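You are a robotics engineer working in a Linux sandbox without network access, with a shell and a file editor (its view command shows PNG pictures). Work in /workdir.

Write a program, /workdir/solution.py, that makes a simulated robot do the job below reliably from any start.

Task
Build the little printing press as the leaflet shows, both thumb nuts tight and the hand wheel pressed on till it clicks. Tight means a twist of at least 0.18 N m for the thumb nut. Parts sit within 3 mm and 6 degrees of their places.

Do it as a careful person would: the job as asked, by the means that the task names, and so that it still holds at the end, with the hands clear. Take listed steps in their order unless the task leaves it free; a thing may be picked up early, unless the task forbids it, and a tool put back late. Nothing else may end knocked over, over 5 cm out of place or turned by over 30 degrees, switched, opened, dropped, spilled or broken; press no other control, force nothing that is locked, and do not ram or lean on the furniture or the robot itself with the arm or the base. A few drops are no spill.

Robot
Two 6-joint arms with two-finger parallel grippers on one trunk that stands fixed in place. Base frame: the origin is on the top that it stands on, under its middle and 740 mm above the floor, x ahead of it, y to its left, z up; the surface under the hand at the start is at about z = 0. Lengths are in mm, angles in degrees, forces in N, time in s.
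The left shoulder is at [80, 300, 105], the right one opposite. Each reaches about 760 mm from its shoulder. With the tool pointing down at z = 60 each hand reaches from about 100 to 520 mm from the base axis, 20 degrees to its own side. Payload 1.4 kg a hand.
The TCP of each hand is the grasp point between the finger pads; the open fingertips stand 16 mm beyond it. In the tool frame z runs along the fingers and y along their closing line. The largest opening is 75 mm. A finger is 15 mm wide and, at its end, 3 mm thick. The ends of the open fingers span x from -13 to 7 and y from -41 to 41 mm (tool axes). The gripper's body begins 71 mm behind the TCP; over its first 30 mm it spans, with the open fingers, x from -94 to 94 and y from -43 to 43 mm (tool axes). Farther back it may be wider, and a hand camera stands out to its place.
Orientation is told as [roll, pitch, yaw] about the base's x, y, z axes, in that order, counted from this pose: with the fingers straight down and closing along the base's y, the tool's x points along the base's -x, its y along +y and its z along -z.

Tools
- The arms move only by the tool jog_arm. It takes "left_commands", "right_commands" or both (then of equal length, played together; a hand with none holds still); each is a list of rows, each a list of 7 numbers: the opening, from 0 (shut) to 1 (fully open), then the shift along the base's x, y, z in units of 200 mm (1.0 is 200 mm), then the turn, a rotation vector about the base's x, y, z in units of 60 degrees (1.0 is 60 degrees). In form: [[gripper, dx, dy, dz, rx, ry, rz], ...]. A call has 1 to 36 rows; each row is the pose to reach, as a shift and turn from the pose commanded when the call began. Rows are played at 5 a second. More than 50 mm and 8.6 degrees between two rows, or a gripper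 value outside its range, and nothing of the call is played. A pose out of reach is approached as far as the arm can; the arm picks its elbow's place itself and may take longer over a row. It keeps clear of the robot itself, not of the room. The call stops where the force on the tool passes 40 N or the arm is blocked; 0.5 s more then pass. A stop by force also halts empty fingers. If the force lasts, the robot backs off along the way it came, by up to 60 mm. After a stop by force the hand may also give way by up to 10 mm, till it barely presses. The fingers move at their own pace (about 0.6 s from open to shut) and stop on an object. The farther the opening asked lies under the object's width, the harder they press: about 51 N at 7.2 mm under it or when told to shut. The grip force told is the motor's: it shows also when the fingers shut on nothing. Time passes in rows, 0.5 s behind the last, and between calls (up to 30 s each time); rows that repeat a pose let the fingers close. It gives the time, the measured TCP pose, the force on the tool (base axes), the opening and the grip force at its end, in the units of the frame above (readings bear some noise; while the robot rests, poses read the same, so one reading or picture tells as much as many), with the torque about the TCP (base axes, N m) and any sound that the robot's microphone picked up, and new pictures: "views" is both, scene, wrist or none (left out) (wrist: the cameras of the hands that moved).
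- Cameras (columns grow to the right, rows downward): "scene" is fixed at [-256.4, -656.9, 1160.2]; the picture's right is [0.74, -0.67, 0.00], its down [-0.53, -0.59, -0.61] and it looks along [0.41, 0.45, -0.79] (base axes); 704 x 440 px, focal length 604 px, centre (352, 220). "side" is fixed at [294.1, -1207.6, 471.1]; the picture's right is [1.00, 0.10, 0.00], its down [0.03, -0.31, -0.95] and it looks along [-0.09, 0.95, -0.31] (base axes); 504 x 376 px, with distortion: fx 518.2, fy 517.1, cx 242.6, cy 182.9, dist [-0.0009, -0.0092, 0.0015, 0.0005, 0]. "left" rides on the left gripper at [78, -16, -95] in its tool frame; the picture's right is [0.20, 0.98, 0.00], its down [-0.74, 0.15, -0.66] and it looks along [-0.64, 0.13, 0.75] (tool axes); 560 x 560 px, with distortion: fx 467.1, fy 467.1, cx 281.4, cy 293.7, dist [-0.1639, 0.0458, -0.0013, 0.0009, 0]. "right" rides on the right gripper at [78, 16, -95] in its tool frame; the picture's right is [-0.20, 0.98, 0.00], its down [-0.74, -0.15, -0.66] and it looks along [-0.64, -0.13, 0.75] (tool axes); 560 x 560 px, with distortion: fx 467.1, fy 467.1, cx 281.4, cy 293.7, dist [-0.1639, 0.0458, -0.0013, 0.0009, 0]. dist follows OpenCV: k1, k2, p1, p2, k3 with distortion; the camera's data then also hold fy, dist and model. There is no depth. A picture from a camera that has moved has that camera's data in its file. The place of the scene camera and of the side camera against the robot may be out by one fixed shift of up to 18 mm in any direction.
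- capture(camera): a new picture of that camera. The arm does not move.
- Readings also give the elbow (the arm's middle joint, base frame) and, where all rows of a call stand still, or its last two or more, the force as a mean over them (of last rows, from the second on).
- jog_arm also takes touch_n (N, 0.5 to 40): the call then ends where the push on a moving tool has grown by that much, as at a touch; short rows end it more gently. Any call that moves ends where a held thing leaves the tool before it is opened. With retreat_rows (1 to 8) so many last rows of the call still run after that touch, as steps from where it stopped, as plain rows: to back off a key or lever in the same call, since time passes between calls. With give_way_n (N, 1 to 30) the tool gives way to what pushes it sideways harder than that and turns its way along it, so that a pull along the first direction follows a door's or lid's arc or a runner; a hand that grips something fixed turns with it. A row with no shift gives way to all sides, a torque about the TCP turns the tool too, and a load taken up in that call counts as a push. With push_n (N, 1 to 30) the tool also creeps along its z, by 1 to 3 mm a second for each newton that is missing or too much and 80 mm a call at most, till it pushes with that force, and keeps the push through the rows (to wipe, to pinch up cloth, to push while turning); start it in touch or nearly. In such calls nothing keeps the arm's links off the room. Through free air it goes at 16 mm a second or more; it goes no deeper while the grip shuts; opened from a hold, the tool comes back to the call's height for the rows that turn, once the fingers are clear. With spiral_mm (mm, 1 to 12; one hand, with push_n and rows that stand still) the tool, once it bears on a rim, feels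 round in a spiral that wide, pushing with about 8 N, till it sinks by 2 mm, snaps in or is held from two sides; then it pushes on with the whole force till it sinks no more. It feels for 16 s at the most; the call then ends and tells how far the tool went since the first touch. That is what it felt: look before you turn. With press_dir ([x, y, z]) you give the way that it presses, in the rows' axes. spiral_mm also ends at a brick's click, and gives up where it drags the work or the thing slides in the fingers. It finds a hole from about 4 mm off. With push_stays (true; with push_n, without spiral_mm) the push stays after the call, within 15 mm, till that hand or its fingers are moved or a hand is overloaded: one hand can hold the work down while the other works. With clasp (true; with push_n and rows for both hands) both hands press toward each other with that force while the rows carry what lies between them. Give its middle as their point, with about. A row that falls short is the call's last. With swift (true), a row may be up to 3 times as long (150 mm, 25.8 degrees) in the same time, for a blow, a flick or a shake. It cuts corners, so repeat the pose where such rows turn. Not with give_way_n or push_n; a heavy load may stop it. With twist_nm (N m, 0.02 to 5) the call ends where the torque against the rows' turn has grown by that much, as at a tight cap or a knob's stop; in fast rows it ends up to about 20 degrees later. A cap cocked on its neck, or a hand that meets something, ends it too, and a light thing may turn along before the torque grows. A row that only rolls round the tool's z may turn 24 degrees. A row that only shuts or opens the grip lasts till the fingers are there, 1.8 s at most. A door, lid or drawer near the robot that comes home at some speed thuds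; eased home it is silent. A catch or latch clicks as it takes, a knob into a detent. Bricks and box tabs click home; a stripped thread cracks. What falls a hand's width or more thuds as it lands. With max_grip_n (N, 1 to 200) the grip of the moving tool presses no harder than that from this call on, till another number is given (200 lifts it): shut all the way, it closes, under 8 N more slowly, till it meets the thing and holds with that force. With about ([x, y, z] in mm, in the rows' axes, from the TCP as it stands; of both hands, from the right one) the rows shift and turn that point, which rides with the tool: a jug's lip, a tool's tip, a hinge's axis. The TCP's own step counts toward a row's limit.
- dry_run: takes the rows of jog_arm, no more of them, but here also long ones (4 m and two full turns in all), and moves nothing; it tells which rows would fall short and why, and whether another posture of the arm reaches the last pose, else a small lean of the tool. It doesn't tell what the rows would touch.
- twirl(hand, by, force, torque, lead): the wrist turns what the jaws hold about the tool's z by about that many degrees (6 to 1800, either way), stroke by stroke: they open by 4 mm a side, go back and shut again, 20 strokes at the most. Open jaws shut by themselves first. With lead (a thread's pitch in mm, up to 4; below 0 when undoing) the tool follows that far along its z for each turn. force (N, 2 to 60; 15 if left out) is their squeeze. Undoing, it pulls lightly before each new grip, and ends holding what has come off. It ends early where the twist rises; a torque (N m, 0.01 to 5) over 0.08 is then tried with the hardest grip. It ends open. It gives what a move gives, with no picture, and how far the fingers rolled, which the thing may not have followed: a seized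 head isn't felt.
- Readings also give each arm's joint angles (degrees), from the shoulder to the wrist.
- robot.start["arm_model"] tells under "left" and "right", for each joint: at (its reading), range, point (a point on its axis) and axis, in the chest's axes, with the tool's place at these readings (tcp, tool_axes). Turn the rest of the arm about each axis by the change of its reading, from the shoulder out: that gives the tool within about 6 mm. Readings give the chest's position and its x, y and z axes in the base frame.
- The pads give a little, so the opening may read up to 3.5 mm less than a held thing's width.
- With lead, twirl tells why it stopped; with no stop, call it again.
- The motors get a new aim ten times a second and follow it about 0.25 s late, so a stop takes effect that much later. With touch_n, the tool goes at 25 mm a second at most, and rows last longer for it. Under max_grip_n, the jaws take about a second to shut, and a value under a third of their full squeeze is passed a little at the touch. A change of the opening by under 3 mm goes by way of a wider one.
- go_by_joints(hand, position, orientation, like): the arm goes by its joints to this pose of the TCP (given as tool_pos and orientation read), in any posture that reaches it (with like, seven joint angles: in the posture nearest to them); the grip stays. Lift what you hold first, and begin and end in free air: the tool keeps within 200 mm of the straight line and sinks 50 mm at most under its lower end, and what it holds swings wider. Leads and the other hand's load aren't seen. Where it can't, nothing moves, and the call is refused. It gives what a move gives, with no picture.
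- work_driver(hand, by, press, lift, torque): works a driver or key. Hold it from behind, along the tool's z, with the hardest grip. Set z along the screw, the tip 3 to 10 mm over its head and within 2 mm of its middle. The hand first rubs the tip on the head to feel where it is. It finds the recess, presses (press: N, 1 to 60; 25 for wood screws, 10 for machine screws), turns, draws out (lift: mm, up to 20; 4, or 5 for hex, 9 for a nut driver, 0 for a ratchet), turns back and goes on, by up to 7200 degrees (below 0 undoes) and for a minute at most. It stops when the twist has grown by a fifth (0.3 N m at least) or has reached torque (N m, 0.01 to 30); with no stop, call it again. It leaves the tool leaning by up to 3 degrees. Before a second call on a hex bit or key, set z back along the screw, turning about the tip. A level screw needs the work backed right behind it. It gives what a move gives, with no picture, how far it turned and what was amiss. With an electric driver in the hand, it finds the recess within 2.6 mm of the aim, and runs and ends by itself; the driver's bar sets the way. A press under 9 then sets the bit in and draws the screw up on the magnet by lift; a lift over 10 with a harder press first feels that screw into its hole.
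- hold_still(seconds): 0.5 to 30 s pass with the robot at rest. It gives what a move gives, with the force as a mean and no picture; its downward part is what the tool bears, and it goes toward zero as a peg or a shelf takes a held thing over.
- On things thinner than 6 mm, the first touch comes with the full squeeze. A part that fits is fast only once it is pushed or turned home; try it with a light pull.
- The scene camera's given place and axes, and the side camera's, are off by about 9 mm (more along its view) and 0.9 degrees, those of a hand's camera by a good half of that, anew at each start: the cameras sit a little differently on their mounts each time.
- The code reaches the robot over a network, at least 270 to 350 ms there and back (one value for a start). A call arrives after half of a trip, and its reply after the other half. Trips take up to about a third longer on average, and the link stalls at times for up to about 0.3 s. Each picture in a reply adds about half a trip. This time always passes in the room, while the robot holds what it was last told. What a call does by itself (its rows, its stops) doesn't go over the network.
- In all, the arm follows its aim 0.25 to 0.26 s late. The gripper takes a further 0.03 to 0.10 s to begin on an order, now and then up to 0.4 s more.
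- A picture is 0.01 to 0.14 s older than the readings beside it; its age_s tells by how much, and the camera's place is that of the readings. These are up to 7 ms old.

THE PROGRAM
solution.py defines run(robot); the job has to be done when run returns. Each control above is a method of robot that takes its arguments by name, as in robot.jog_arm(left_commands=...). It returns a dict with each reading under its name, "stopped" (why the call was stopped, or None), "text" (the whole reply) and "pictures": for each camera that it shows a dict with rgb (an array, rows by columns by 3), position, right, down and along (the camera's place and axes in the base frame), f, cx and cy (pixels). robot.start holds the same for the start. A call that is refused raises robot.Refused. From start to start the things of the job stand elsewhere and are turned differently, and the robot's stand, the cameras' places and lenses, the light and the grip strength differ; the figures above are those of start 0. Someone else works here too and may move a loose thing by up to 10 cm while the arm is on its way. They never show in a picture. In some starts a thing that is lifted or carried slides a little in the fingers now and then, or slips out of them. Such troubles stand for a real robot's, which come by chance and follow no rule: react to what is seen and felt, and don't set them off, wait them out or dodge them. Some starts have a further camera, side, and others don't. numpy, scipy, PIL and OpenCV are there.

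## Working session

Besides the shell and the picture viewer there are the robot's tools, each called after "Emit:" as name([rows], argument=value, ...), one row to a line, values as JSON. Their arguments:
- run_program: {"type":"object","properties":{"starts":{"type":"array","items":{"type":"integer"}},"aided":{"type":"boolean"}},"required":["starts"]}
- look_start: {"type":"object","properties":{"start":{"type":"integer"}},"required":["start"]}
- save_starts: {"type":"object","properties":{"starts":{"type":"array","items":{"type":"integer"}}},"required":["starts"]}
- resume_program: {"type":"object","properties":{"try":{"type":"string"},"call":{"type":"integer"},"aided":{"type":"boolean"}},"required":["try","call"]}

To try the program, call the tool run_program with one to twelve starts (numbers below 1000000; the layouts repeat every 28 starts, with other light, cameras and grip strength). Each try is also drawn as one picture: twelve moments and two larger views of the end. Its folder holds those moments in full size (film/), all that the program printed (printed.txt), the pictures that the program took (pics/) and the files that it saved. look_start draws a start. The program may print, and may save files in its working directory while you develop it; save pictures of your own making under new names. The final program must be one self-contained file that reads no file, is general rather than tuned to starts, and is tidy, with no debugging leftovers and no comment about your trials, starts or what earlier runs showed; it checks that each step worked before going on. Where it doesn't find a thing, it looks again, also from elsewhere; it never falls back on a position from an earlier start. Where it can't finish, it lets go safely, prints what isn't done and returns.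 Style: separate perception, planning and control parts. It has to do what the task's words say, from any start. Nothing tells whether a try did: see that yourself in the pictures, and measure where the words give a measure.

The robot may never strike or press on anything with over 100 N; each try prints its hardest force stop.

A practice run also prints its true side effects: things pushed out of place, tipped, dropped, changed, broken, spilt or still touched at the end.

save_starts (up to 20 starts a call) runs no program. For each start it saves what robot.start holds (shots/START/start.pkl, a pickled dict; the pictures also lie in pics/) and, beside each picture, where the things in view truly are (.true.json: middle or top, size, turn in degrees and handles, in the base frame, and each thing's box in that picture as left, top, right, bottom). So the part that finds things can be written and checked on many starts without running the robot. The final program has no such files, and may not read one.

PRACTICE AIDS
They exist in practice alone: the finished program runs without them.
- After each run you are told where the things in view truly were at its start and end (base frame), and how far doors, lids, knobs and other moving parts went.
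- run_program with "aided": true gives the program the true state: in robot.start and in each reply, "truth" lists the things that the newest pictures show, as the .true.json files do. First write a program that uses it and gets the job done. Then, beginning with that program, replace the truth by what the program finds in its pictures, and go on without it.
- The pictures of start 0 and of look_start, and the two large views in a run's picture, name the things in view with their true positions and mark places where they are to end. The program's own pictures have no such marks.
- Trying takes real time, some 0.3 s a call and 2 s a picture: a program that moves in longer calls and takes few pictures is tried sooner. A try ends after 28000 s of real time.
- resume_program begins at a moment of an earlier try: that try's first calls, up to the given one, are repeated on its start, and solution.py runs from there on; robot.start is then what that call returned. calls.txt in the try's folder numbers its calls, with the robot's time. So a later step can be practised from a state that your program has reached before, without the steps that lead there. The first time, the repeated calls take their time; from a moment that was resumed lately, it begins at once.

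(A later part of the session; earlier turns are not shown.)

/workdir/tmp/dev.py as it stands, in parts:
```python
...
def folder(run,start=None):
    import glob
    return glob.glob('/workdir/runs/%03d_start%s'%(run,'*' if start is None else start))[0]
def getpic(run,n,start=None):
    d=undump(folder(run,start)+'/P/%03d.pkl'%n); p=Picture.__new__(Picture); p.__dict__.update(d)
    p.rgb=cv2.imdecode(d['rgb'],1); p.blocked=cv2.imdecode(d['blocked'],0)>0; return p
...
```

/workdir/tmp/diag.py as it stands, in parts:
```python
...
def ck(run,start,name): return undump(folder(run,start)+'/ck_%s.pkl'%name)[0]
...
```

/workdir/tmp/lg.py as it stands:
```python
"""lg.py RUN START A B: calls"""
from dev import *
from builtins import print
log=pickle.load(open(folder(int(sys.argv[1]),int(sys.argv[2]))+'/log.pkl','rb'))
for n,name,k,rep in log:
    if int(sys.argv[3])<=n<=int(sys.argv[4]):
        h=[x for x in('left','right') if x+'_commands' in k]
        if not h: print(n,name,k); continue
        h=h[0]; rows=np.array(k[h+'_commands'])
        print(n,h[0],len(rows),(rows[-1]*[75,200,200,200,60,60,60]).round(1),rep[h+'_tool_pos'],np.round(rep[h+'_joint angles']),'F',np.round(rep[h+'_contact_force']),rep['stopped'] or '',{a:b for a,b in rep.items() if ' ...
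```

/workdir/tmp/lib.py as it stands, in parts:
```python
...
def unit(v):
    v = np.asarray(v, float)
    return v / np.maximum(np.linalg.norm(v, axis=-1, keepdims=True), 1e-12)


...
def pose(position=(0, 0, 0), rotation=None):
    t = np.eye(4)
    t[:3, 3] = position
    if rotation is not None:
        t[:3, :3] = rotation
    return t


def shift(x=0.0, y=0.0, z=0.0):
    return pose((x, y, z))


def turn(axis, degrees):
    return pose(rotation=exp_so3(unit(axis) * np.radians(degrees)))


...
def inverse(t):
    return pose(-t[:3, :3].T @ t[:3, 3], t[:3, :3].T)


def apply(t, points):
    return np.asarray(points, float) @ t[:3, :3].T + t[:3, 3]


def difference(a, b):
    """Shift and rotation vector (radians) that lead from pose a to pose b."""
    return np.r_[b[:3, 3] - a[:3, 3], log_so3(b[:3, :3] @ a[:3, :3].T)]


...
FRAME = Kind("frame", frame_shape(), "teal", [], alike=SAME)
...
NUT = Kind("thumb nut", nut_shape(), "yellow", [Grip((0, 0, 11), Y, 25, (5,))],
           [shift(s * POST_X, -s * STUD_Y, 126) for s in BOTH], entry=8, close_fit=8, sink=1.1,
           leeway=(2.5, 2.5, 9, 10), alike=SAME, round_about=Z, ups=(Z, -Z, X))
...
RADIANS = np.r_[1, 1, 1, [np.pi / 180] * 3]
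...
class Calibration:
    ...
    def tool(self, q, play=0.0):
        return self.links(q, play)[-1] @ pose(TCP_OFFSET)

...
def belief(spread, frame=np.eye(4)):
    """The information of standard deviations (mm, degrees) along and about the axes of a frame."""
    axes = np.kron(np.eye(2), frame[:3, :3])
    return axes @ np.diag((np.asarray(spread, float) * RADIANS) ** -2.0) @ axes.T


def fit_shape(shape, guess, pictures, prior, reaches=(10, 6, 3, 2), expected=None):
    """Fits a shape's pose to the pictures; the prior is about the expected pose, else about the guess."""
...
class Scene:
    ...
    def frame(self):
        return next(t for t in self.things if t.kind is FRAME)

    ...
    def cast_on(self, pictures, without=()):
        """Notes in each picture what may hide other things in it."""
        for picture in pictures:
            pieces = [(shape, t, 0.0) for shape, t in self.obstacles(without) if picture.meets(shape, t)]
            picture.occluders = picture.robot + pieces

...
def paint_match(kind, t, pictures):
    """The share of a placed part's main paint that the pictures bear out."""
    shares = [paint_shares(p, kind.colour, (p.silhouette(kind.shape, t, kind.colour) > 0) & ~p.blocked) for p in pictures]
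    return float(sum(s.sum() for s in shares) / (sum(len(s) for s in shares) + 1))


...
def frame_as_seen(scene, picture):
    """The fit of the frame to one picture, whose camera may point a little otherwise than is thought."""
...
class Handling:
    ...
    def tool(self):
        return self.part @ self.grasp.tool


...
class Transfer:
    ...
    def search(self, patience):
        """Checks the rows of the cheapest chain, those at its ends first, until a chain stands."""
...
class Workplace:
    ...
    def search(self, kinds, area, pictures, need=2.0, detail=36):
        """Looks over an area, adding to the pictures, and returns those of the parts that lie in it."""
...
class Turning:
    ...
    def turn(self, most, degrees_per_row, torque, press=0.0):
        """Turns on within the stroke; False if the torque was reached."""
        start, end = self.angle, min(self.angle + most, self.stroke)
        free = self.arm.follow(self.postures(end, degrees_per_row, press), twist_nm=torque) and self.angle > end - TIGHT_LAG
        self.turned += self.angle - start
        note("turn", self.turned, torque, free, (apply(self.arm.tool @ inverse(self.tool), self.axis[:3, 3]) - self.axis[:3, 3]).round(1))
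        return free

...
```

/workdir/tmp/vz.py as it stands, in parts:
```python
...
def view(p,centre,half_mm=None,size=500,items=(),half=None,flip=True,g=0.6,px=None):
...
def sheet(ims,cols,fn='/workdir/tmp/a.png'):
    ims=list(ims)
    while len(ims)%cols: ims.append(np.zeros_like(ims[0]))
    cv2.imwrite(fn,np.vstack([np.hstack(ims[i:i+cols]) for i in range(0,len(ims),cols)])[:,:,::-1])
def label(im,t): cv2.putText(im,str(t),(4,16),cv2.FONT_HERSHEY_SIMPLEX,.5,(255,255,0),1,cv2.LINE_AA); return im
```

```bash
cd /workdir; sed -n '/BEGIN felt0/,/DONE felt0/p' runs/031_start145/dev.txt | grep -v " spot \| turn " | cut -c1-170 | tail -22; echo;  sed -n '/DONE white1/,/BEGIN bridge/p' runs/031_start145/dev.txt | grep -v " spot \| turn " | cut -c1-170|head -40; echo; sed -n '/DONE hand0/,$p' runs/031_start145/dev.txt | cut -c1-170 | head -70
```

```text
[377 313/1911s] BEGIN felt0
[381 314/1927s]  p108 examine felt pad 2 0.91 369 [ 0.1  0.  -0.7  1.3 -0.2 -0. ]
[381 317/1931s]  p108 plan ['l tcp[340. 455.  27.] lean38 w56 q[ 34.  -6. 138.  16.  21.  30.] g[-0. 55. 13.]', 'l tcp[354. 205.  81.] lean37 w56 q[-26. -10. 128.  31. -1
[384 317/1940s]  p109 pregrasp 0.89 172 [ 0.3 -0.   0.1 -0.2  0.1 -0.1]
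[390 317/1951s]  p109 closed 54.8 56 [ 0.1 -0.2 -0.5 -0.4  0.2  0.2]
[393 318/1959s]  p110 in hand 0.91 113 [-0.5 -0.2 -0.8  0.1 -0.1  0.5] 54.8
[393 318/1959s]  p110 plan ['l tcp[354. 204.  80.] lean37 w56 q[-26. -10. 128.  31. -18. -26.] g[-0. 55. 12.]']
[395 318/1968s]  p111 in hand 0.91 113 [-0.  -0.   0.1 -0.   0.   0.1] 54.8
[395 318/1968s]  p111 frame 0.75 357 [ 0.   0.2 -0.1  0.  -0.   0.1]
[398 318/1974s]  p112 in hand 0.92 113 [-0.1  0.   0.  -0.   0.  -0.1] 54.8
[398 318/1974s]  p112 frame 0.77 272 [ 0.3  0.2  0.1  0.1 -0.   0.1]
[402 319/1983s]  p113 in hand 0.86 113 [-0.1 -0.  -0.   0.1 -0.  -0. ] 54.8
[402 319/1983s]  p113 frame 0.76 231 [ 0.9  0.3  0.4  0.  -0.   0.2]
[407 319/1994s]  p113 set [0. 0. 0.] 5.49 [-0.   1.3  0. ]
[412 319/2002s]  p113 set [ 0.  -0.8  0. ] 7.1 [ 0.5 -1.4  0. ]
[417 319/2010s]  p113 set [-0.3  0.1  0. ] 5.77 [-0.6  0.2  0. ]
[417 319/2010s]  p113 release 5.77 [-0.6  0.2  0. ]
[425 320/2032s]  p115 examine felt pad 2 0.89 348 [ 0.3  0.5  0.5  0.3 -0.1  0.1]
[425 320/2032s]  p115 sits [ 0.2 -0.6  0.5] 0.32
[425 320/2032s] DONE felt0 [ 0.  0. -0.] rss 409

[556 352/2340s] DONE white1 [-0.3  0.6 -0.5] rss 413
[556 353/2341s] CK white1 call 556
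[560 357/2353s]  p147 examine bed 2 0.73 532 [-0.   0.1  0.1  0.3  0.1  0.1]
[560 357/2353s]  p147 review bed [ 0.5  0.5 -0.1] 0.47
[564 361/2366s]  p149 examine felt pad 2 0.9 271 [-0.  -0.2 -0.1 -0.2  0.1  0. ]
[564 361/2366s]  p149 review felt pad [ 0.  -0.5  0.3] 0.14
[564 361/2366s] BEGIN bridge0

[985 421/4049s] DONE hand0 [-1.4  0.  -0. ] rss 423
[985 421/4049s] CK hand0 call 985
[989 426/4066s]  p198 examine bed 2 0.68 489 [-0.4  0.3 -0.3 -0.1 -0.1 -0.1]
[989 426/4066s]  p198 review bed [ 0.9  0.9 -0.4] 0.56
[993 430/4080s]  p200 examine felt pad 2 0.9 242 [ 0.3 -1.8  0.2  0.2 -0.1 -0.2]
[993 430/4080s]  p200 review felt pad [-2.  -0.9  0.6] 0.32
[993 435/4084s]  p200 nudge l tcp[461. 214.  86.] lean8 w56 q[-12.  35.  67.  72.  -1. -17.] g[-0. 53. 17.]
[996 436/4097s]  p201 pregrasp 0.94 31 [-0.3  0.  -0.  -0.2  0.2 -0.1]
[1000 436/4104s]  p201 closed 54.7 56 [-0.1  0.  -0.1 -0.1 -0.1 -0.1]
[1001 436/4105s]  p202 in hand 0.95 4 [-0.   0.  -0.1 -0.   0.4  0.1] 54.7
[1001 436/4106s]  p202 frame 0.51 12 [-1.   6.  -0.2  0.   0.  -0.6]
[1001 436/4106s]  p202 slide [-1.7  7.8] -0.29
[1007 436/4128s]  p203 in hand 0.95 4 [-0.1  0.1 -0.2 -0.   0.6  0.1] 54.7
[1007 437/4128s]  p203 frame 0.49 4 [ 5.1  2.2  0.  -0.   0.  -0. ]
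[1007 437/4128s]  p203 slide [ 5.1 -1.3] 0.7
[1013 437/4141s]  p204 in hand 0.0 0 [ 0.1 -0.1  0.4  0.1 -1.  -0.1] 54.7
[1013 437/4141s]  p204 frame 0.61 11 [ 2.7  5.8  0.1 -0.  -0.   0.8]
[1013 437/4141s]  p204 slide [-0.7  1.6] 0.7
[1019 438/4151s]  p205 in hand 0.0 0 [ 0.  0. -0.  0.  0. -0.] 54.7
[1019 438/4152s]  p205 frame 0.48 18 [ 1.2  6.9 -0.1 -0.   0.   0.6]
[1019 438/4152s]  p205 slide [-3.   1.5] -0.28
[1032 441/4176s]  p207 examine felt pad 2 0.9 229 [   0.5   -0.9   -0.2    1.2   -0.4 -179.8]
[1032 443/4178s]  p207 nudge l tcp[462. 222.  88.] lean8 w56 q[-11.  35.  67.  72.  -1. -17.] g[-0. 52. 19.]
[1035 443/4183s]  p208 pregrasp 0.94 34 [-0.3 -0.3  0.   0.  -0.1 -0. ]
[1039 443/4187s]  p208 closed 54.8 56 [-0.1 -0.  -2.3 -0.1  0.  -0.1]
[1040 444/4189s]  p209 in hand 0.95 4 [-0.6  0.1 -2.8 -0.1 -0.1  0. ] 54.8
[1040 444/4189s]  p209 frame 0.56 9 [-1.1 -4.8 -0.1  0.   0.  -0.1]
[1040 444/4189s]  p209 slide [ -3.3 -10. ] -0.91
[1046 444/4202s]  p210 in hand 0.95 5 [-0.   0.  -0.1 -0.   0.6  0.1] 54.8
[1046 444/4203s]  p210 frame 0.78 11 [-0.6 -5.6 -0.3 -0.   0.   0.1]
[1046 444/4203s]  p210 slide [ 0.1 -3.4] 0.45
[1052 445/4213s]  p211 in hand 0.84 6 [ 0.  -0.   0.1  0.   0.4  0. ] 54.8
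[1052 445/4214s]  p211 frame 0.58 11 [-0.8 -4.7 -0.3 -0.   0.   0.3]
[1052 445/4214s]  p211 slide [ 0.2 -0.1] 0.31
[1060 448/4229s]  p213 examine felt pad 2 0.87 218 [   0.7    1.5   -0.4   -0.6    0.9 -180. ]
[1060 450/4232s]  p213 nudge l tcp[459. 213.  86.] lean8 w56 q[-12.  35.  67.  72.  -0. -17.] g[-0. 53. 17.]
[1063 451/4237s]  p214 pregrasp 0.94 29 [-0.4 -0.3  0.  -0.  -0.1 -0.1]
[1067 451/4241s]  p214 closed 54.9 56 [ 0.  -0.1  0.7 -0.1  0.1 -0.1]
[1068 451/4243s]  p215 in hand 0.96 4 [-0.   0.  -0.  -0.   0.2  0. ] 54.9
[1068 452/4243s]  p215 frame 0.78 10 [-1.2 -2.5  0.   0.  -0.  -0.3]
[1068 452/4243s]  p215 slide [-0.5  0.9] -0.14
[1074 452/4253s]  p216 in hand 0.8 5 [-0.   0.  -0.  -0.   0.3  0. ] 54.9
[1074 452/4253s]  p216 frame 0.61 6 [ 3.4 -1.2  0.1  0.  -0.  -1.8]
[1074 452/4253s]  p216 slide [4.3 1.6] -1.61
[1080 452/4264s]  p217 in hand 0.0 0 [ 0.  -0.   0.1  0.  -0.5 -0.1] 54.9
[1080 453/4264s]  p217 frame 0.46 12 [ 1.2  5.2 -0.  -0.   0.   0.2]
[1080 453/4264s]  p217 slide [-0.7  6.4] 2.12
[1086 453/4276s]  p218 in hand 0.0 0 [ 0.  0. -0. -0. -0. -0.] 54.9
[1086 453/4277s]  p218 frame 0.58 12 [ 2.4  5.6  0.1 -0.  -0.   0.4]
[1086 453/4277s]  p218 slide [-0.5  2.9] 0.09
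[1099 456/4300s]  p220 examine felt pad 2 0.92 218 [  0.2  -1.1  -0.6  -1.4   1.2 179.8]
[1099 459/4303s]  p220 nudge l tcp[463. 220.  88.] lean8 w56 q[-11.  35.  66.  73.  -1. -16.] g[-0. 52. 19.]
[1102 459/4308s]  p221 pregrasp 0.95 34 [-0.3 -0.  -0.  -0.   0.   0.1]
[1106 459/4312s]  p221 closed 54.8 56 [-0.3  0.5 -0.1 -0.1 -0.   0. ]
[1107 460/4314s]  p222 in hand 0.0 0 [ 0. -0. -0.  0. -0.  0.] 54.8
[1107 460/4314s]  p222 frame 0.6 6 [ 6.5  1.6 -0.  -0.   0.  -0.4]
[1107 460/4314s]  p222 slide [ 4.1 -2.5] -1.07
[1113 460/4325s]  p223 in hand 0.43 22 [-3.2  0.  -3.8  0.3 -9.4 -0.4] 54.9
[1113 460/4325s]  p223 frame 0.73 6 [-0.1 -3.3 -0.   0.   0.  -0.2]
[1113 460/4325s]  p223 slide [-8.2 -6.5] -0.25
[1119 461/4338s]  p224 in hand 0.62 4 [ 0.   0.1 -0.2 -0.   1.9  0.2] 54.5
[1119 461/4338s]  p224 frame 0.86 7 [-3.2 -3.   0.2  0.  -0.  -1.3]
[1119 461/4338s]  p224 slide [-6. -1.] -1.02
[1125 461/4349s]  p225 in hand 0.73 9 [0.5 0.1 3.3 0.2 7.9 0.5] 54.5
[1125 461/4349s]  p225 frame 0.89 5 [-0.6 -1.4  0.   0.  -0.  -0.1]
[1125 461/4349s]  p225 slide [3.  2.2] 1.49
[1138 465/4375s]  p227 examine felt pad 2 0.86 223 [  -1.1   -0.8   -0.7    0.2   -1.3 -179.6]
[1138 465/4375s]   !! not all parts lie in their places
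[1138 465/4375s] PRINT Stopped, as not all parts lie in their places. Not done: felt pad.
[1140 465/4378s] END brass[0.7,0.5,0.5]/0/0 white[-0.3,0.6,-0.5]/0/0 brass[0.3,-0.6,0.5]/0/0 white[0.4,0.3,-0.5]/0/0 steel[-0.1,-1.0,-0.0]/0/90 black[-0.8,0.9,-0.0]/0/90 
```

```bash
cd /workdir; export OMP_NUM_THREADS=1; python3 tmp/lg.py 31 132 205 246 | cut -c1-175; grep -n "def getpic" -A12 tmp/*.py | head -30; cat tmp/vz.py | head -30; cat tmp/diag.py
```

```text
205 l 36 [   0.    -2.3 -428.9  192.7   -1.7  -28.3  -23.3] [267.4, 129.0, 270.0] [36. -6.  0. 76. 87. 95. 44.] F [ 4. -4.  4.]  
206 l 9 [   0.   -87.6   45.6 -100.8   12.9   17.3   -1.3] [182.2, 175.0, 174.9] [ 40. -16.   0. 106.  88.  95.  47.] F [ 0. -0. -2.]  
207 capture {'camera': 'left'}
208 l 7 [  0.   -0.6  -1.  -17.    3.1   3.    0.8] [180.5, 171.1, 165.0] [ 40. -14.   0. 107.  87.  95.  48.] F [0. 2. 4.]  
209 l 4 [ 0.   5.5 -3.8 -7.4  0.4 -0.   0.1] [180.9, 167.9, 163.2] [ 41. -13.   0. 107.  86.  94.  48.] F [-1.  3.  9.]  
210 l 4 [ 0.   5.1 -1.  -5.9  0.7 -0.5  0.2] [181.8, 167.2, 161.6] [ 40. -12.   0. 107.  86.  94.  48.] F [-1.  6.  8.]  
211 l 4 [ 0.   4.1 -0.2 -4.3  0.5 -0.9  0.5] [182.6, 167.0, 159.0] [ 40. -12.   0. 107.  86.  94.  48.] F [-0.  3. 13.]  
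212 l 4 [ 0.   0.9  2.2 -1.6  0.9 -0.4  0.4] [182.5, 167.1, 158.3] [ 41. -12.   0. 108.  86.  94.  48.] F [ 2.  5. 12.]  
213 capture {'camera': 'left'}
214 l 6 [ 0.   3.9 -0.2 -3.5  1.5 -0.4 -1.7] [184.5, 166.0, 157.6] [ 41. -11.   0. 107.  86.  94.  48.] F [-1.  3. 16.]  
215 l 6 [ 0.  -0.5  2.8 -2.7  1.1  0.  -0.4] [185.1, 166.0, 154.0] [ 41. -11.   0. 108.  85.  95.  48.] F [ 0.  4. 14.]  
216 l 6 [ 0.   0.7 -0.7 -0.2  0.1  0.1  0.1] [184.9, 165.8, 152.6] [ 41. -10.   0. 108.  85.  95.  48.] F [ 0.  4. 14.]  
217 l 6 [ 0.   0.5 -0.   1.3 -0.2 -0.3  0. ] [185.2, 165.6, 152.7] [ 41. -10.   0. 107.  85.  95.  48.] F [ 0.  3. 14.]  
218 l 6 [ 0.  -0.1  0.4  1.3 -0.3 -0.3  0.1] [185.4, 165.5, 153.0] [ 41. -10.   0. 108.  85.  95.  48.] F [ 0.  2. 12.]  
219 l 9 [ 0.  -2.1  6.1 -9.2  2.   0.6 -0.2] [195.3, 177.4, 126.3] [ 42.  -8.   0. 112.  82. 100.  49.] F [-1. -1. -1.]  
220 l 9 [  0.   -0.6  -4.3 -48.8  -2.   -0.7   0.2] [196.5, 165.3, 96.2] [ 42. -11.   0. 120.  71.  98.  49.] F [-3.  2. 13.]  
221 l 4 [ 0.  -4.6  0.6 -1.1 -0.5  1.6 -0.5] [195.2, 165.4, 94.6] [ 42. -11.   0. 121.  70.  98.  48.] F [-2.  0. 14.]  
222 l 3 [ 0.  -3.4  0.4  0.4 -0.1  1.4 -0.3] [195.0, 165.5, 94.5] [ 41. -11.   0. 121.  70.  97.  48.] F [-3.  0. 15.]  
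223 l 3 [ 0.  -3.2  0.3  0.5  0.1  1.1 -0.1] [194.7, 165.4, 94.6] [ 41. -11.   0. 121.  70.  97.  48.] F [-1.  1. 14.]  
224 l 2 [ 0.  -3.   0.4  0.5  0.2  0.9  0. ] [194.5, 165.1, 94.5] [ 41. -11.   0. 121.  71.  97.  48.] F [-1.  2. 13.]  
225 capture {'camera': 'left'}
226 l 6 [ 0.  -1.   1.3 -6.5 -2.5  1.   0.3] [192.0, 165.2, 89.8] [ 40. -11.   0. 122.  69.  94.  46.] F [-0. -1. 15.]  
227 l 2 [ 0.  -0.8  1.1 -0.8 -0.1 -0.  -0. ] [192.1, 165.4, 89.6] [ 39. -11.   0. 122.  69.  94.  46.] F [ 0. -1. 15.]  
228 l 2 [ 0.  -0.9  1.  -0.7  0.1  0.  -0. ] [191.8, 165.0, 89.2] [ 39. -12.   0. 123.  68.  94.  46.] F [ 2. -0. 16.]  
229 l 2 [ 0.  -0.7  1.2 -0.4  0.3  0.2  0. ] [191.9, 165.6, 89.2] [ 39. -12.   0. 123.  68.  94.  46.] F [ 1. -1. 15.]  
230 l 2 [ 0.  -0.7  0.9 -0.4  0.4  0.2 -0.1] [191.7, 165.3, 89.1] [ 39. -12.   0. 123.  68.  94.  46.] F [ 1. -1. 16.]  
231 l 6 [ 0.  -0.4  0.3 -4.9  0.  -0.  -0. ] [191.5, 165.2, 87.6] [ 39. -12.   0. 123.  68.  94.  46.] F [ 2.  0. 20.]  
232 l 5 [ 0.   0.1  0.8  5.  -0.   0.   0. ] [191.4, 165.4, 88.6] [ 39. -12.   0. 123.  68.  93.  46.] F [-0.  0. 15.]  
233 l 2 [ 0.  -0.8  2.3  0.1  0.9  0.3 -0.1] [192.0, 165.8, 88.5] [ 39. -12.   0. 123.  68.  94.  46.] F [-1. -0. 17.]  
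234 l 2 [ 0.  -1.3  2.   0.2  0.8  0.3 -0.2] [191.5, 166.0, 88.8] [ 39. -12.   0. 123.  68.  94.  46.] F [-0.  1. 14.]  
235 l 2 [ 0.  -0.9  1.8 -0.1  0.5  0.2 -0. ] [191.7, 166.2, 89.0] [ 39. -12.   0. 123.  69.  94.  46.] F [-0. -0. 15.]  
236 l 2 [ 0.  -1.1  1.6 -0.3  0.4  0.1 -0.1] [191.5, 166.2, 88.8] [ 39. -12.   0. 123.  69.  94.  46.] F [-0. -1. 16.]  
237 l 6 [ 0.  -0.4  0.3 -4.9  0.  -0.  -0. ] [192.1, 165.9, 87.6] [ 39. -12.   0. 123.  68.  94.  46.] F [ 2. -1. 20.]  
238 l 5 [ 0.  -0.4  0.3  5.   0.  -0.  -0. ] [191.4, 166.6, 88.8] [ 39. -12.   0. 123.  69.  94.  46.] F [ 0.  1. 14.]  
239 l 2 [ 0.  -1.5  1.8 -0.1  0.4  0.1 -0.1] [191.1, 166.3, 88.5] [ 39. -12.   0. 123.  68.  94.  46.] F [ 2. -1. 17.]  
240 l 2 [ 0.  -1.3  2.   0.2  0.4  0.3 -0. ] [190.9, 166.7, 88.5] [ 39. -12.   0. 123.  68.  94.  46.] F [ 2. -0. 17.]  
241 l 2 [ 0.  -1.1  1.7  0.2  0.4  0.2 -0. ] [190.9, 167.1, 88.6] [ 39. -12.   0. 123.  68.  94.  46.] F [ 2. -1. 17.]  
242 l 2 [ 0.  -1.1  1.3  0.1  0.4  0.2 -0. ] [190.5, 167.1, 88.0] [ 39. -12.   0. 123.  68.  94.  46.] F [ 2. -1. 18.]  
243 l 6 [ 0.  -0.4  0.3 -4.9  0.  -0.  -0. ] [190.6, 167.8, 87.0] [ 39. -12.   0. 124.  68.  94.  46.] F [ 2. -1. 20.]  
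244 l 5 [ 0.   0.9 -1.2  3.4 -0.3 -0.1  0.2] [190.3, 167.1, 87.9] [ 39. -12.   0. 124.  68.  94.  46.] F [ 2.  1. 17.]  
245 l 3 [26.  0.  0.  0.  0.  0.  0.] [179.8, 185.1, 75.1] [ 39. -10.   0. 126.  70.  96.  46.] F [ 1. -0.  5.]  
246 l 14 [26.   7.5 -5.7 82.6 -4.6 -4.8  0.1] [180.4, 186.1, 151.0] [ 38. -15.   0. 111.  85.  96.  45.] F [-1.  0. -1.]  
tmp/dev.py:60:def getpic(run,n,start=None):
tmp/dev.py-61-    d=undump(folder(run,start)+'/P/%03d.pkl'%n); p=Picture.__new__(Picture); p.__dict__.update(d)
tmp/dev.py-62-    p.rgb=cv2.imdecode(d['rgb'],1); p.blocked=cv2.imdecode(d['blocked'],0)>0; return p
tmp/dev.py-63-def begin(robot):
tmp/dev.py-64-    global R
tmp/dev.py-65-    R=Rec(robot); hook_pictures(); return R
tmp/dev.py-66-def finish():
tmp/dev.py-67-    flush(); pickle.dump(R.log,open('log.pkl','wb'))
tmp/dev.py-68-def checkpoint(b,name):
tmp/dev.py-69-    flush(); dump((b,R.n,len(PICS)),'ck_%s.pkl'%name); say('CK',name,'call',R.n)
tmp/dev.py-70-def restore(run,name):
tmp/dev.py-71-    b,R.n,n=undump(folder(run,int(os.getcwd().split('start')[-1]))+'/ck_%s.pkl'%name,R); PICS.extend([None]*n); return b
tmp/dev.py-72-def truth_to_world(cal,st):
import sys,pickle,time; sys.path.insert(0,'/workdir/tmp')
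from lib import *
np.set_printoptions(precision=2,suppress=True,linewidth=200)
def load(run): return pickle.load(open(f'/workdir/tmp/P_{run}.pkl','rb'))
def bright(im,g=0.6): return (255*(im/255.)**g).astype(np.uint8)
def view(p,centre,half_mm=None,size=500,items=(),half=None,flip=True,g=0.6,px=None):
    u,v=p.project(np.array(centre,float)) if px is None else px
    if half is None: half=half_mm*467/np.linalg.norm(np.array(centre)-p.pose[:3,3])
    s=size/2/half*(-1 if flip else 1)
    M=np.array([[s,0,size/2-s*u],[0,s,size/2-s*v]])
    im=cv2.warpAffine(bright(p.rgb,g),M,(size,size),flags=cv2.INTER_CUBIC)
    for shape,t in items:
        o=outline(shape,t,p)
        for (a,b),c in zip(o.pixels@M[:,:2].T+M[:,2],o.contour):
            cv2.circle(im,(int(a*16),int(b*16)),14,(255,0,255) if c else (0,255,0),-1,cv2.LINE_AA,4)
    return im
def sheet(ims,cols,fn='/workdir/tmp/a.png'):
    ims=list(ims)
    while len(ims)%cols: ims.append(np.zeros_like(ims[0]))
    cv2.imwrite(fn,np.vstack([np.hstack(ims[i:i+cols]) for i in range(0,len(ims),cols)])[:,:,::-1])
def label(im,t): cv2.putText(im,str(t),(4,16),cv2.FONT_HERSHEY_SIMPLEX,.5,(255,255,0),1,cv2.LINE_AA); return im
from dev import *
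from builtins import print
from collections import Counter
import noway
lib.note=lambda *a:None
def ck(run,start,name): return undump(folder(run,start)+'/ck_%s.pkl'%name)[0]
def why(tr,row):
    h=tr.handling(row); room=tr.rooms[h.arm]; arm=h.arm
    opening,c=tr.approach(h)
    if c<1.5: return 'approach %.0f'%c
    return ' '.join(noway.parts_of(room,within_reach(arm,t),opening,None) for t in (shifted(h.tool,2.5*Z),h.tool@shift(z=-BACK_OFF)))
def takes(b,th,n=8):
    tr=Transfer(b.arms,b.scene,th,[]); res=[(tr.handling(r).arm.hand[0],why(tr,r),rel(tr.handling(r))) for r in range(len(tr.rows['hold']))]
    import re
    print(th.kind.name,th.middle,'rows',len(res),Counter((r[0],re.sub(r'[-\d]','',r[1])) for r in res))
    val=lambda r:-99 if 'app' in r[1] else min(int(x[1:]) for x in r[1].split())
    for r in sorted(res,key=lambda r:-val(r))[:n]: print('   ',r[1],r[2])
```

```bash
cd /workdir; export OMP_NUM_THREADS=1; cat > tmp/v1.py <<'E'
from diag import *
from vz import *
run,st,name=int(sys.argv[1]),int(sys.argv[2]),sys.argv[3]
b=ck(run,st,name); ims=[]
for n in map(int,sys.argv[4:]):
    p=getpic(run,n,st); p.occluders=[]
    items=[(FRAME.shape,b.scene.frame.pose)]+[(s,p.tool@t) for s,t in p.held[2:]]
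    ims.append(label(view(p,None,size=560,items=items,half=280,px=(280,280)),n))
sheet(ims,min(3,len(ims)))
E
python3 tmp/v1.py 31 132 steel0 63 64 65
```

```text
(no output)
```

View /workdir/tmp/a.png

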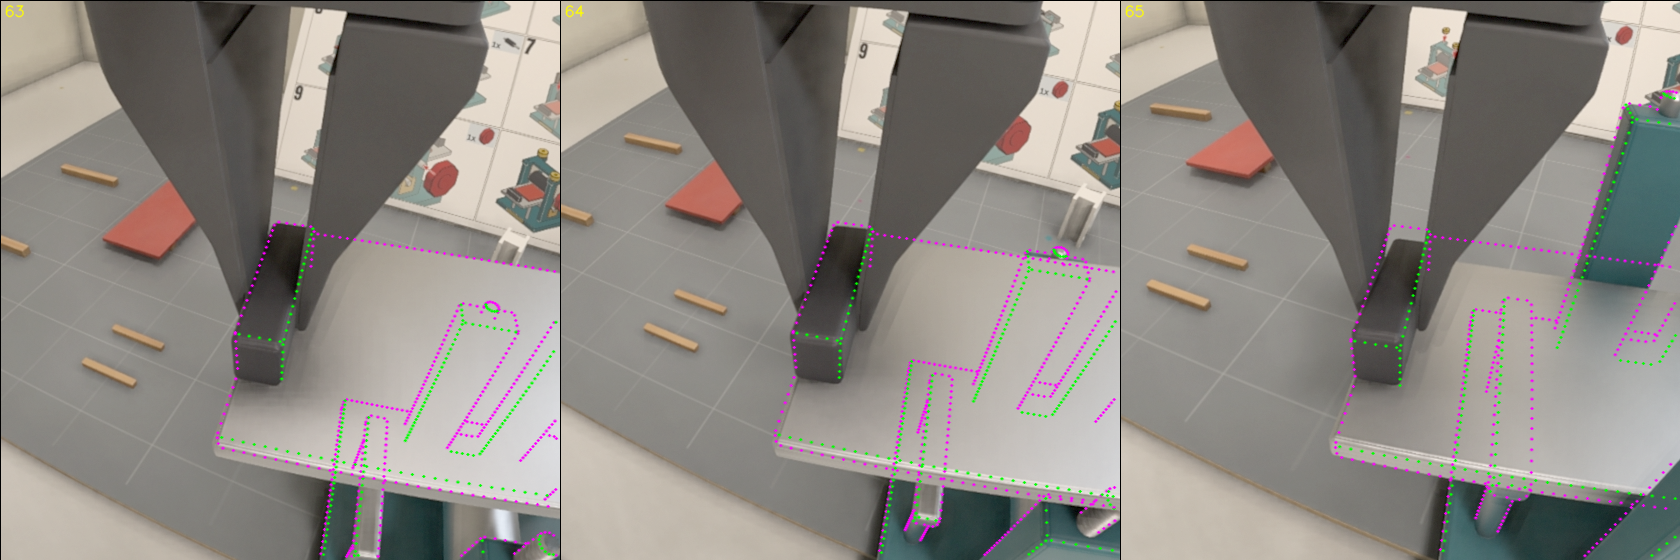

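```bash
cd /workdir; export OMP_NUM_THREADS=1; sed -n 1,59p tmp/dev.py
```

```text
"""Development harness: recording proxy, checkpoints, truth seeding."""
import sys,pickle,time,copyreg,os,traceback; sys.path.insert(0,'/workdir/tmp')
import lib
from tru import *
KINDS={k.name:k for k in STOCK}
def get_kind(n): return KINDS[n]
copyreg.pickle(Kind,lambda k:(get_kind,(k.name,)))
SHAPES={k.name:k.shape for k in STOCK}; SHAPES.update(mast=MAST,palm=PALM,back=CAMERA_BRACKET,motor=HAND_MOTOR,foot=ARM_FOOT)
for d,n in ((FINGERS,'f'),(FINGERTIPS,'t'),(FINGER_ROOTS,'r'),(ARM_LINKS,'l')):
    for k,v in d.items(): SHAPES[n+str(k)]=v
SID={id(v):k for k,v in SHAPES.items()}
class Pk(pickle.Pickler):
    def persistent_id(s,o):
        if isinstance(o,Rec): return 'robot'
        if isinstance(o,Shape): return SID.get(id(o))
class Un(pickle.Unpickler):
    robot=None
    def persistent_load(s,k): return s.robot if k=='robot' else SHAPES[k]
def _ss(s,d):
    s.__dict__.update(d); s.middle=(s.low+s.high)/2; s.radius=float(np.linalg.norm(s.corners-s.middle,axis=1).max())
Shape.__setstate__=_ss
def dump(o,fn):
    with open(fn,'wb') as f: Pk(f).dump(o)
def _bs(s,d):
    s.__dict__.update(d); s.__dict__.setdefault("failures",[])
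Builder.__setstate__=_bs
def undump(fn,robot=None):
    with open(fn,'rb') as f: u=Un(f); u.robot=robot; return u.load()
class Rec:
    def __init__(s,r): s.r=r; s.start=r.start; s.Refused=r.Refused; s.n=0; s.log=[]; s.truth=r.start.get('truth'); s.last=None
    def __getattr__(s,name):
        f=getattr(s.r,name)
        def call(**k):
            s.n+=1
            if time.time()-T0>LIMIT[0] and not (name=='capture' and k.get('camera')=='scene'): raise TimeoutError('dev limit')
            rep=f(**k); s.last=rep
            if 'truth' in rep: s.truth=rep['truth']
            s.log.append((s.n,name,k,{a:b for a,b in rep.items() if a!='pictures'}))
            return rep
        return call
T0=time.time(); LIMIT=[9000]
def say(*a):
    with open('dev.txt','a') as f: print('[%d %.0f/%.0fs]'%(R.n if R else 0,time.process_time(),time.time()-T0),*a,file=f)
R=None; PICS=[]
def hook_pictures():
    place=Arm.place
    def place2(s,p):
        place(s,p)
        if not hasattr(p,'num'): p.num=len(PICS); p.hand=s.hand; p.call=R.n; p.truth=R.truth; PICS.append(None); keep.append(p)
    Arm.place=place2
keep=[]
def flush():
    os.makedirs('P',exist_ok=True)
    while keep:
        p=keep.pop(0); d=dict(p.__dict__); d['rgb']=cv2.imencode('.png',p.rgb)[1]; d['blocked']=cv2.imencode('.png',p.blocked.astype(np.uint8))[1]
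        dump(d,'P/%03d.pkl'%p.num)
def folder(run,start=None):
    import glob
    return glob.glob('/workdir/runs/%03d_start%s'%(run,'*' if start is None else start))[0]
```

```bash
cd /workdir; export OMP_NUM_THREADS=1; cat > tmp/d21.py <<'E'
from diag import *
from multiprocessing import Pool
import re,glob
KIND={'bed':BED,'bra':BRASS,'whi':WHITE,'bri':BRIDGE,'thu':NUT,'han':WHEEL,'ste':STEEL,'bla':BLACK,'fel':PAD}
def held_pics(run,st,name):
    cur=None; out=[]; tapped=False
    for l in open(folder(run,st)+'/dev.txt'):
        m=re.search(r'BEGIN (\w+)',l)
        if m: cur=m[1]; tapped=False
        if ' tap ' in l or ' set ' in l or 'release' in l: tapped=True
        m=re.search(r'p(\d+) in hand (\S+)',l)
        if m and cur and cur.startswith(name) and not tapped: out.append((int(m[1]),float(m[2])))
    return out
def one(a):
    run,st,name=a; kind=KIND[name]; out='%d '%st
    for n,s in held_pics(run,st,name)[:3]:
        p=getpic(run,n,st); p.occluders=[]
        t=p.tool@p.held[-1][1]; p.occluders=[(sh,p.tool@tt,1.0) for sh,tt in p.held[:2]]
        prior=belief(IN_HAND,p.tool); f0=fit_shape(kind.shape,t,[p],prior); best=f0
        ray=unit(p.tool[:3,3]-p.pose[:3,3])
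        for d,a in itertools.product((-5,-2.5,0,2.5,5),(-4,0,4)):
            g=pose(d*ray)@p.tool@turn(Y,a)@inverse(p.tool)@t
            f=fit_shape(kind.shape,g,[p],belief((3,.4,3,.7,5,.7),p.tool),(5,3,2),t)
            if f.score>best.score: best=f
        d=difference(inverse(p.tool)@f0.pose,inverse(p.tool)@best.pose)/RADIANS
        out+=' | p%d %.2f>%.2f %s'%(n,f0.score,best.score,d[[0,2,4]].round(1))
    return out
if __name__=='__main__':
    jobs=[(int(f.split('/')[-1][:3]),int(f.split('start')[-1]),sys.argv[1]) for f in sorted(glob.glob('/workdir/runs/03[01]_*'))]
    with Pool(2) as P:
        for o in P.imap(one,jobs): print(o)
E
python3 tmp/d21.py bed
```

```text
112  | p92 0.64>0.76 [ 3.2 -1.6  0.6] | p93 0.71>0.78 [ 3.8 -3.3 -0.3] | p94 0.71>0.77 [ 4.2 -4.  -0. ]
113  | p60 0.59>0.67 [ 1.9 -0.9 -1.6] | p61 0.30>0.42 [ 2.4 -2.  -0.9] | p62 0.60>0.62 [ 1.4 -2.5  1.8]
114  | p66 0.79>0.80 [ 0.1 -0.1  0. ] | p67 0.78>0.79 [-0.2  0.2 -0.1] | p68 0.75>0.75 [-0.1  0.1 -0.1]
115  | p64 0.65>0.66 [-0.6  1.  -0.6] | p65 0.74>0.74 [ 0.3 -0.5  0.2] | p66 0.76>0.76 [0. 0. 0.]
116  | p62 0.60>0.74 [ 2.5 -1.2 -1.8] | p63 0.62>0.76 [ 2.8 -1.6 -1.5] | p64 0.63>0.75 [ 2.9 -1.7 -1.5]
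117  | p73 0.63>0.74 [ 2.9 -1.8 -1.6] | p74 0.70>0.75 [ 4.2 -3.7 -0.9] | p75 0.71>0.77 [ 5.4 -5.5  0.2]
118  | p59 0.70>0.70 [ 0. -0.  0.] | p60 0.79>0.80 [ 0.1 -0.1  0.1] | p61 0.77>0.79 [ 0.8 -1.4  0.9]
120  | p59 0.64>0.78 [ 2.4 -1.1 -1.9] | p60 0.68>0.80 [ 3.5 -2.7 -1.1] | p61 0.69>0.77 [ 4.2 -3.7 -0.4]
121  | p58 0.71>0.82 [ 3.2 -2.7 -0.3] | p59 0.70>0.77 [ 3.4 -3.1  0.1] | p60 0.70>0.77 [ 3.4 -3.1  0.1]
122 
123  | p61 0.75>0.81 [ 2.5 -2.3  0.1] | p62 0.70>0.77 [-1.4  2.4 -2.4] | p63 0.73>0.80 [-1.1  2.  -2.1]
128  | p64 0.57>0.58 [-0.3  0.6 -0.3] | p65 0.66>0.68 [ 0.2 -0.3  0.1] | p66 0.69>0.71 [ 0.2 -0.3  0.1]
124  | p59 0.76>0.81 [ 1.4 -1.  -0.3] | p60 0.81>0.82 [-0.1  0.2 -0.2] | p61 0.82>0.82 [-0.   0.1 -0.1]
132  | p62 0.65>0.79 [ 2.5 -1.6 -1.2] | p63 0.66>0.76 [ 3.5 -3.6  0.3] | p64 0.59>0.72 [ 4.1 -5.3  1.7]
133  | p59 0.67>0.79 [ 2.1 -1.  -1.8] | p60 0.70>0.80 [ 2.5 -1.7 -1.5] | p61 0.70>0.80 [ 2.9 -2.4 -1. ]
134  | p72 0.69>0.69 [0. 0. 0.] | p73 0.73>0.73 [ 0.2 -0.3  0.1] | p74 0.74>0.75 [ 0. -0.  0.]
136  | p65 0.69>0.70 [-0.3  0.6 -0.3] | p66 0.77>0.77 [0. 0. 0.] | p67 0.78>0.78 [-0.   0.1 -0. ]
137  | p67 0.78>0.78 [ 0.2 -0.5  0.3] | p68 0.78>0.79 [ 0.1 -0.3  0.1] | p69 0.66>0.79 [ 1.9 -0.5 -2.2]
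139  | p87 0.59>0.60 [-0.1  0.1 -0. ] | p88 0.80>0.80 [0. 0. 0.] | p89 0.80>0.80 [0. 0. 0.]
140  | p66 0.67>0.72 [ 2.7 -1.3 -0.8] | p67 0.67>0.74 [ 3.5 -3.2 -0.3] | p68 0.66>0.72 [ 3.6 -3.3 -0.2]
143  | p66 0.69>0.69 [ 0.1 -0.3  0.2] | p67 0.76>0.76 [ 0.1 -0.2  0.1] | p68 0.74>0.75 [ 0.7 -1.2  0.8]
145  | p101 0.62>0.75 [ 2.1 -0.9 -1.7] | p102 0.69>0.77 [ 2.9 -1.9 -1.4] | p103 0.79>0.79 [0. 0. 0.]
150  | p68 0.65>0.79 [ 2.9 -1.9 -0.9] | p69 0.68>0.78 [ 3.5 -2.9 -0.3] | p70 0.67>0.76 [ 2.6 -1.5 -1.5]
156  | p77 0.60>0.60 [0. 0. 0.] | p78 0.73>0.74 [ 0.1 -0.1  0. ] | p79 0.79>0.79 [ 0.1 -0.1  0. ]
```

```bash
cd /workdir; export OMP_NUM_THREADS=1; grep -n finger_sighting src/*.py | cut -c1-120; cat > tmp/d22.py <<'E'
from d21 import *
def one(a):
    run,st,name=a; kind=KIND[name]; out=[]
    for k,(n,s) in enumerate(held_pics(run,st,name)):
        p=getpic(run,n,st)
        if len(p.held)<3 or p.held[-1][0] is not kind.shape: continue
        t=p.tool@p.held[-1][1]; p.occluders=[(sh,p.tool@tt,1.0) for sh,tt in p.held[:2]]
        prior=belief(IN_HAND,p.tool); f0=fit_shape(kind.shape,t,[p],prior); best=f0
        ray=unit(p.tool[:3,3]-p.pose[:3,3])
        for d,a in itertools.product((-5,-2.5,0,2.5,5),(-4,0,4)):
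            g=pose(d*ray)@p.tool@turn(Y,a)@inverse(p.tool)@t
            f=fit_shape(kind.shape,g,[p],belief((3,.4,3,.7,5,.7),p.tool),(5,3,2),t)
            if f.score>best.score: best=f
        mid=pose(kind.middle)
        d=difference(inverse(p.tool)@f0.pose@mid,inverse(p.tool)@best.pose@mid)/RADIANS
        e=difference(inverse(p.tool)@t@mid,inverse(p.tool)@best.pose@mid)/RADIANS
        out.append((st,n,k,f0.score,best.score,*d,*e))
    return out
if __name__=='__main__':
  for name in sys.argv[1:]:
    jobs=[(int(f.split('/')[-1][:3]),int(f.split('start')[-1]),name) for f in sorted(glob.glob('/workdir/runs/031_*'))]
    with Pool(2) as P: R=np.array(sum(P.map(one,jobs),[]))
    g=R[:,4]-R[:,3]; dd=np.linalg.norm(R[:,5:8],axis=1)
    print(name,len(R),'score %.2f'%np.median(R[:,3]),'gain>.05: %d'%(g>.05).sum(),'moved>1.5: %d'%(dd>1.5).sum(),'both %d'%((g>.05)&(dd>1.5)).sum())
    F=R[R[:,2]==0]; print('  first: best-expected mean',F[:,11:].mean(0).round(1),'sd',F[:,11:].std(0).round(1))
    for r in R[(g>.05)&(dd>1.5)][:5]: print('   ',r[:3].astype(int),r[3:5],r[5:11].round(1))
E
python3 tmp/d22.py bed bra whi bri thu han ste bla fel
```

```text
src/p30_calibration.py:53:        self.finger_sighting = None
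src/p30_calibration.py:103:            if self.finger_sighting is not None:
src/p30_calibration.py:104:                mount, weight = self.finger_sighting
bed 36 score 0.70 gain>.05: 15 moved>1.5: 16 both 15
  first: best-expected mean [ 0.9 -0.  -0.3  0.1 -1.   0.1] sd [1.3 0.2 0.9 0.3 0.8 0.2]
    [124  59   0] [0.76 0.81] [ 1.5 -0.4 -1.  -0.3 -0.3 -0.1]
    [132  62   0] [0.65 0.79] [ 2.7 -0.1 -1.6 -0.1 -1.2  0. ]
    [132  63   1] [0.66 0.76] [ 3.4 -0.9 -3.6 -0.2  0.3 -0.3]
    [132  64   2] [0.59 0.72] [ 3.8 -1.2 -5.3  0.4  1.7  0.1]
    [133  59   0] [0.67 0.79] [ 2.4 -0.1 -1.1  0.1 -1.8  0. ]
bra 86 score 0.80 gain>.05: 2 moved>1.5: 2 both 2
  first: best-expected mean [-0.1  0.2 -0.7  0.   0.1 -0.1] sd [1.1 0.3 0.6 0.3 0.4 0.4]
    [139  64   8] [0.37 0.57] [ 4.7 -1.8 -4.1  0.7  4.3 -0.2]
    [139  65   9] [0.59 0.73] [-4.9  1.1  6.4  0.3 -3.7  0.2]
whi 70 score 0.79 gain>.05: 0 moved>1.5: 0 both 0
  first: best-expected mean [-0.1  0.1 -0.6 -0.   0.2 -0.1] sd [0.7 0.3 0.6 0.4 0.3 0.5]
bri 39 score 0.84 gain>.05: 0 moved>1.5: 0 both 0
  first: best-expected mean [ 0.1  0.1 -0.4  0.1  0.   0.1] sd [0.6 0.3 0.6 0.1 0.1 0.2]
thu 63 score 0.72 gain>.05: 2 moved>1.5: 0 both 0
  first: best-expected mean [-1.   0.1  0.5  0.1 -1.5 -0. ] sd [0.6 0.3 1.2 0.3 3.4 0.1]
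han 48 score 0.45 gain>.05: 2 moved>1.5: 15 both 0
  first: best-expected mean [-1.5 -0.1  0.8 -0.   1.1 -0.3] sd [1.3 0.3 1.9 0.2 1.3 0.3]
ste 56 score 0.62 gain>.05: 0 moved>1.5: 2 both 0
  first: best-expected mean [-0.3  0.1 -0.7 -0.   0.1 -0.1] sd [0.4 0.2 0.5 0.1 0.5 0.2]
bla 48 score 0.73 gain>.05: 0 moved>1.5: 3 both 0
  first: best-expected mean [-0.5  0.1 -1.1  0.   0.2  0.1] sd [0.5 0.3 0.8 0.1 0.5 0.2]
fel 44 score 0.91 gain>.05: 0 moved>1.5: 0 both 0
  first: best-expected mean [-0.3 -0.3 -0.7  0.1  0.1  0. ] sd [0.6 0.3 1.1 0.3 0.5 0.4]
```

```bash
cd /workdir; export OMP_NUM_THREADS=1; cat > tmp/v2.py <<'E'
from diag import *
from vz import *
b=ck(31,133,'bridge0'); ims=[]; fr=b.scene.frame.pose
for n in (135,137,138,139,140,200):
    p=getpic(31,n,133); b.scene.cast_on([p],[t for t in b.scene.things if t.kind is NUT])
    seat=min(NUT.seats,key=lambda s:(fr@s)[1,3]); t=fr@seat
    f=frame_as_seen(b.scene,p); g=fit_shape(NUT.shape,f.pose@seat@shift(z=6.5*(n==135)),[p],belief([2,2,2,2,2,2]),(5,3,2))
    print(n,p.hand,'frame %.2f %d'%(f.score,f.support),(difference(fr,f.pose)/RADIANS).round(1),'nut %.2f %d'%(g.score,g.support),(difference(f.pose@seat,g.pose)/RADIANS).round(1),'dist',np.linalg.norm(p.pose[:3,3]-t[:3,3]).round(),'paint',paint_match(NUT,g.pose,[p]))
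    ims.append(label(view(p,apply(t,NUT.middle),32,size=420,items=[(NUT.shape,g.pose)]),n))
sheet(ims,3)
E
python3 tmp/v2.py; python3 tmp/lg.py 31 133 432 441 | cut -c1-250;  sed -n '/BEGIN bridge0/,/DONE bridge0/p' runs/031_start133/dev.txt | cut -c1-260 | grep -E "plan|!!|BEGIN|tap"
```

```text
432 capture {'camera': 'left'}
433 l 6 [  0.    0.   -0.9 -18.7  -0.   -0.   -0.1] [214.1, 165.8, 160.9] [ 38. -48.   0. 134.  49.  86.  -2.] F [-2. -2. -2.]  
434 l 2 [ 0.   0.9  0.6 -0.3  0.3  0.1  0.1] [215.0, 166.8, 160.6] [ 37. -48.   0. 134.  48.  85.  -3.] F [-1. -1. -0.]  
435 capture {'camera': 'left'}
436 l 5 [ 0.   0.   0.9 -3.1 -0.   0.1  0.3] [214.7, 167.1, 157.3] [ 37. -48.   0. 134.  48.  85.  -3.] F [1. 1. 1.]  
437 l 6 [ 0.   0.5  0.4  0.   0.1 -0.1  0.3] [215.2, 167.8, 157.5] [ 38. -48.   0. 134.  48.  86.  -2.] F [0. 0. 1.]  
438 l 10 [  0.   -6.1   4.7 -15.6   1.7   2.2   0. ] [214.4, 167.8, 147.2] [ 38. -49.   0. 137.  47.  86.  -2.] F [ 2. -1.  1.]  
439 l 10 [  0.   -1.6   0.7 -15.4   0.1   0.2   0. ] [214.8, 167.2, 138.4] [ 38. -50.   0. 140.  45.  86.  -2.] F [1. 1. 1.]  {'left hand out of reach, approached as far as the arm can': "row 8 (row 8: the arm would meet the robot's body; short by 5.
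440 l 3 [0. 0. 0. 0. 0. 0. 0.] [214.8, 167.2, 138.4] [ 38. -50.   0. 140.  45.  86.  -2.] F [1. 1. 2.]  
441 l 7 [ 0.   0.5  0.3 25.9 -0.   0.   0.1] [212.4, 169.8, 155.7] [ 38. -48.   0. 134.  50.  86.  -2.] F [-0.  0. -4.]  
[410 174/1735s] BEGIN bridge0
[416 175/1751s]  p104 plan ['l tcp[ 425. -174.   26.] lean45 w26 q[-42.  53.  57.  33.  31.  35.] g[10.  0. -5.]', 'l tcp[208. 154. 136.] lean45 w26 q[-38. -50. 139.  45.   4.   3.] g[10.  0. -5.]']
[430 176/1783s]  p106 plan ['l tcp[208. 154. 135.] lean45 w26 q[-38. -50. 139.  45.   4.   3.] g[10.  0. -3.]']
[438 177/1813s]  p108 tap [0. 0. 0.] 4.6 -7.3 [-0.9 -0.3  0. ]
[439 177/1818s]   !! the left arm stopped: left hand out of reach, approached as far as the arm can
[448 178/1853s]  p110 plan ['l tcp[208. 153. 135.] lean45 w26 q[-38. -50. 139.  45.   4.   3.] g[10.  0. -3.]']
[460 179/1897s]  p112 tap [0. 0. 0.] 4.6 -8.5 [-1.3 -0.1  0. ]
[461 179/1903s]   !! the left arm stopped: left hand out of reach, approached as far as the arm can
[470 180/1937s]  p114 plan ['l tcp[208. 154. 134.] lean45 w26 q[-38. -50. 139.  45.   4.   3.] g[10.  0. -3.]']
[483 182/1981s]  p116 tap [0. 0. 0.] 4.6 -8.4 [-1.3 -0.2  0. ]
[484 182/1985s]   !! the left arm stopped: left hand out of reach, approached as far as the arm can
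[493 183/2021s]  p118 plan ['l tcp[384. 249.  33.] lean31 w26 q[  0.  -1. 129.  22.  15.  23.] g[10.  0. -3.]', 'l tcp[385. 248.  24.] lean15 w26 q[ -3.  12. 114.  40.   7.  22.] g[  5.   0. -11.]', 'l tcp[211. 150. 142.] lean15 w26 q[-39. -18. 115.  68.   3. 
[509 186/2072s]  p121 plan ['l tcp[385. 248.  24.] lean15 w26 q[ -4.  12. 114.  40.   7.  22.] g[  5.   0. -11.]', 'l tcp[211. 150. 142.] lean15 w26 q[-39. -18. 115.  68.   3.   3.] g[  5.   0. -11.]']
[523 187/2099s]  p123 plan ['l tcp[211. 151. 141.] lean15 w26 q[-39. -18. 115.  68.   3.   3.] g[  6.   0. -10.]']
[532 188/2124s]  p125 tap [0. 0. 0.] 1.4 -5.6 [-1.2  0.4  0. ]
```

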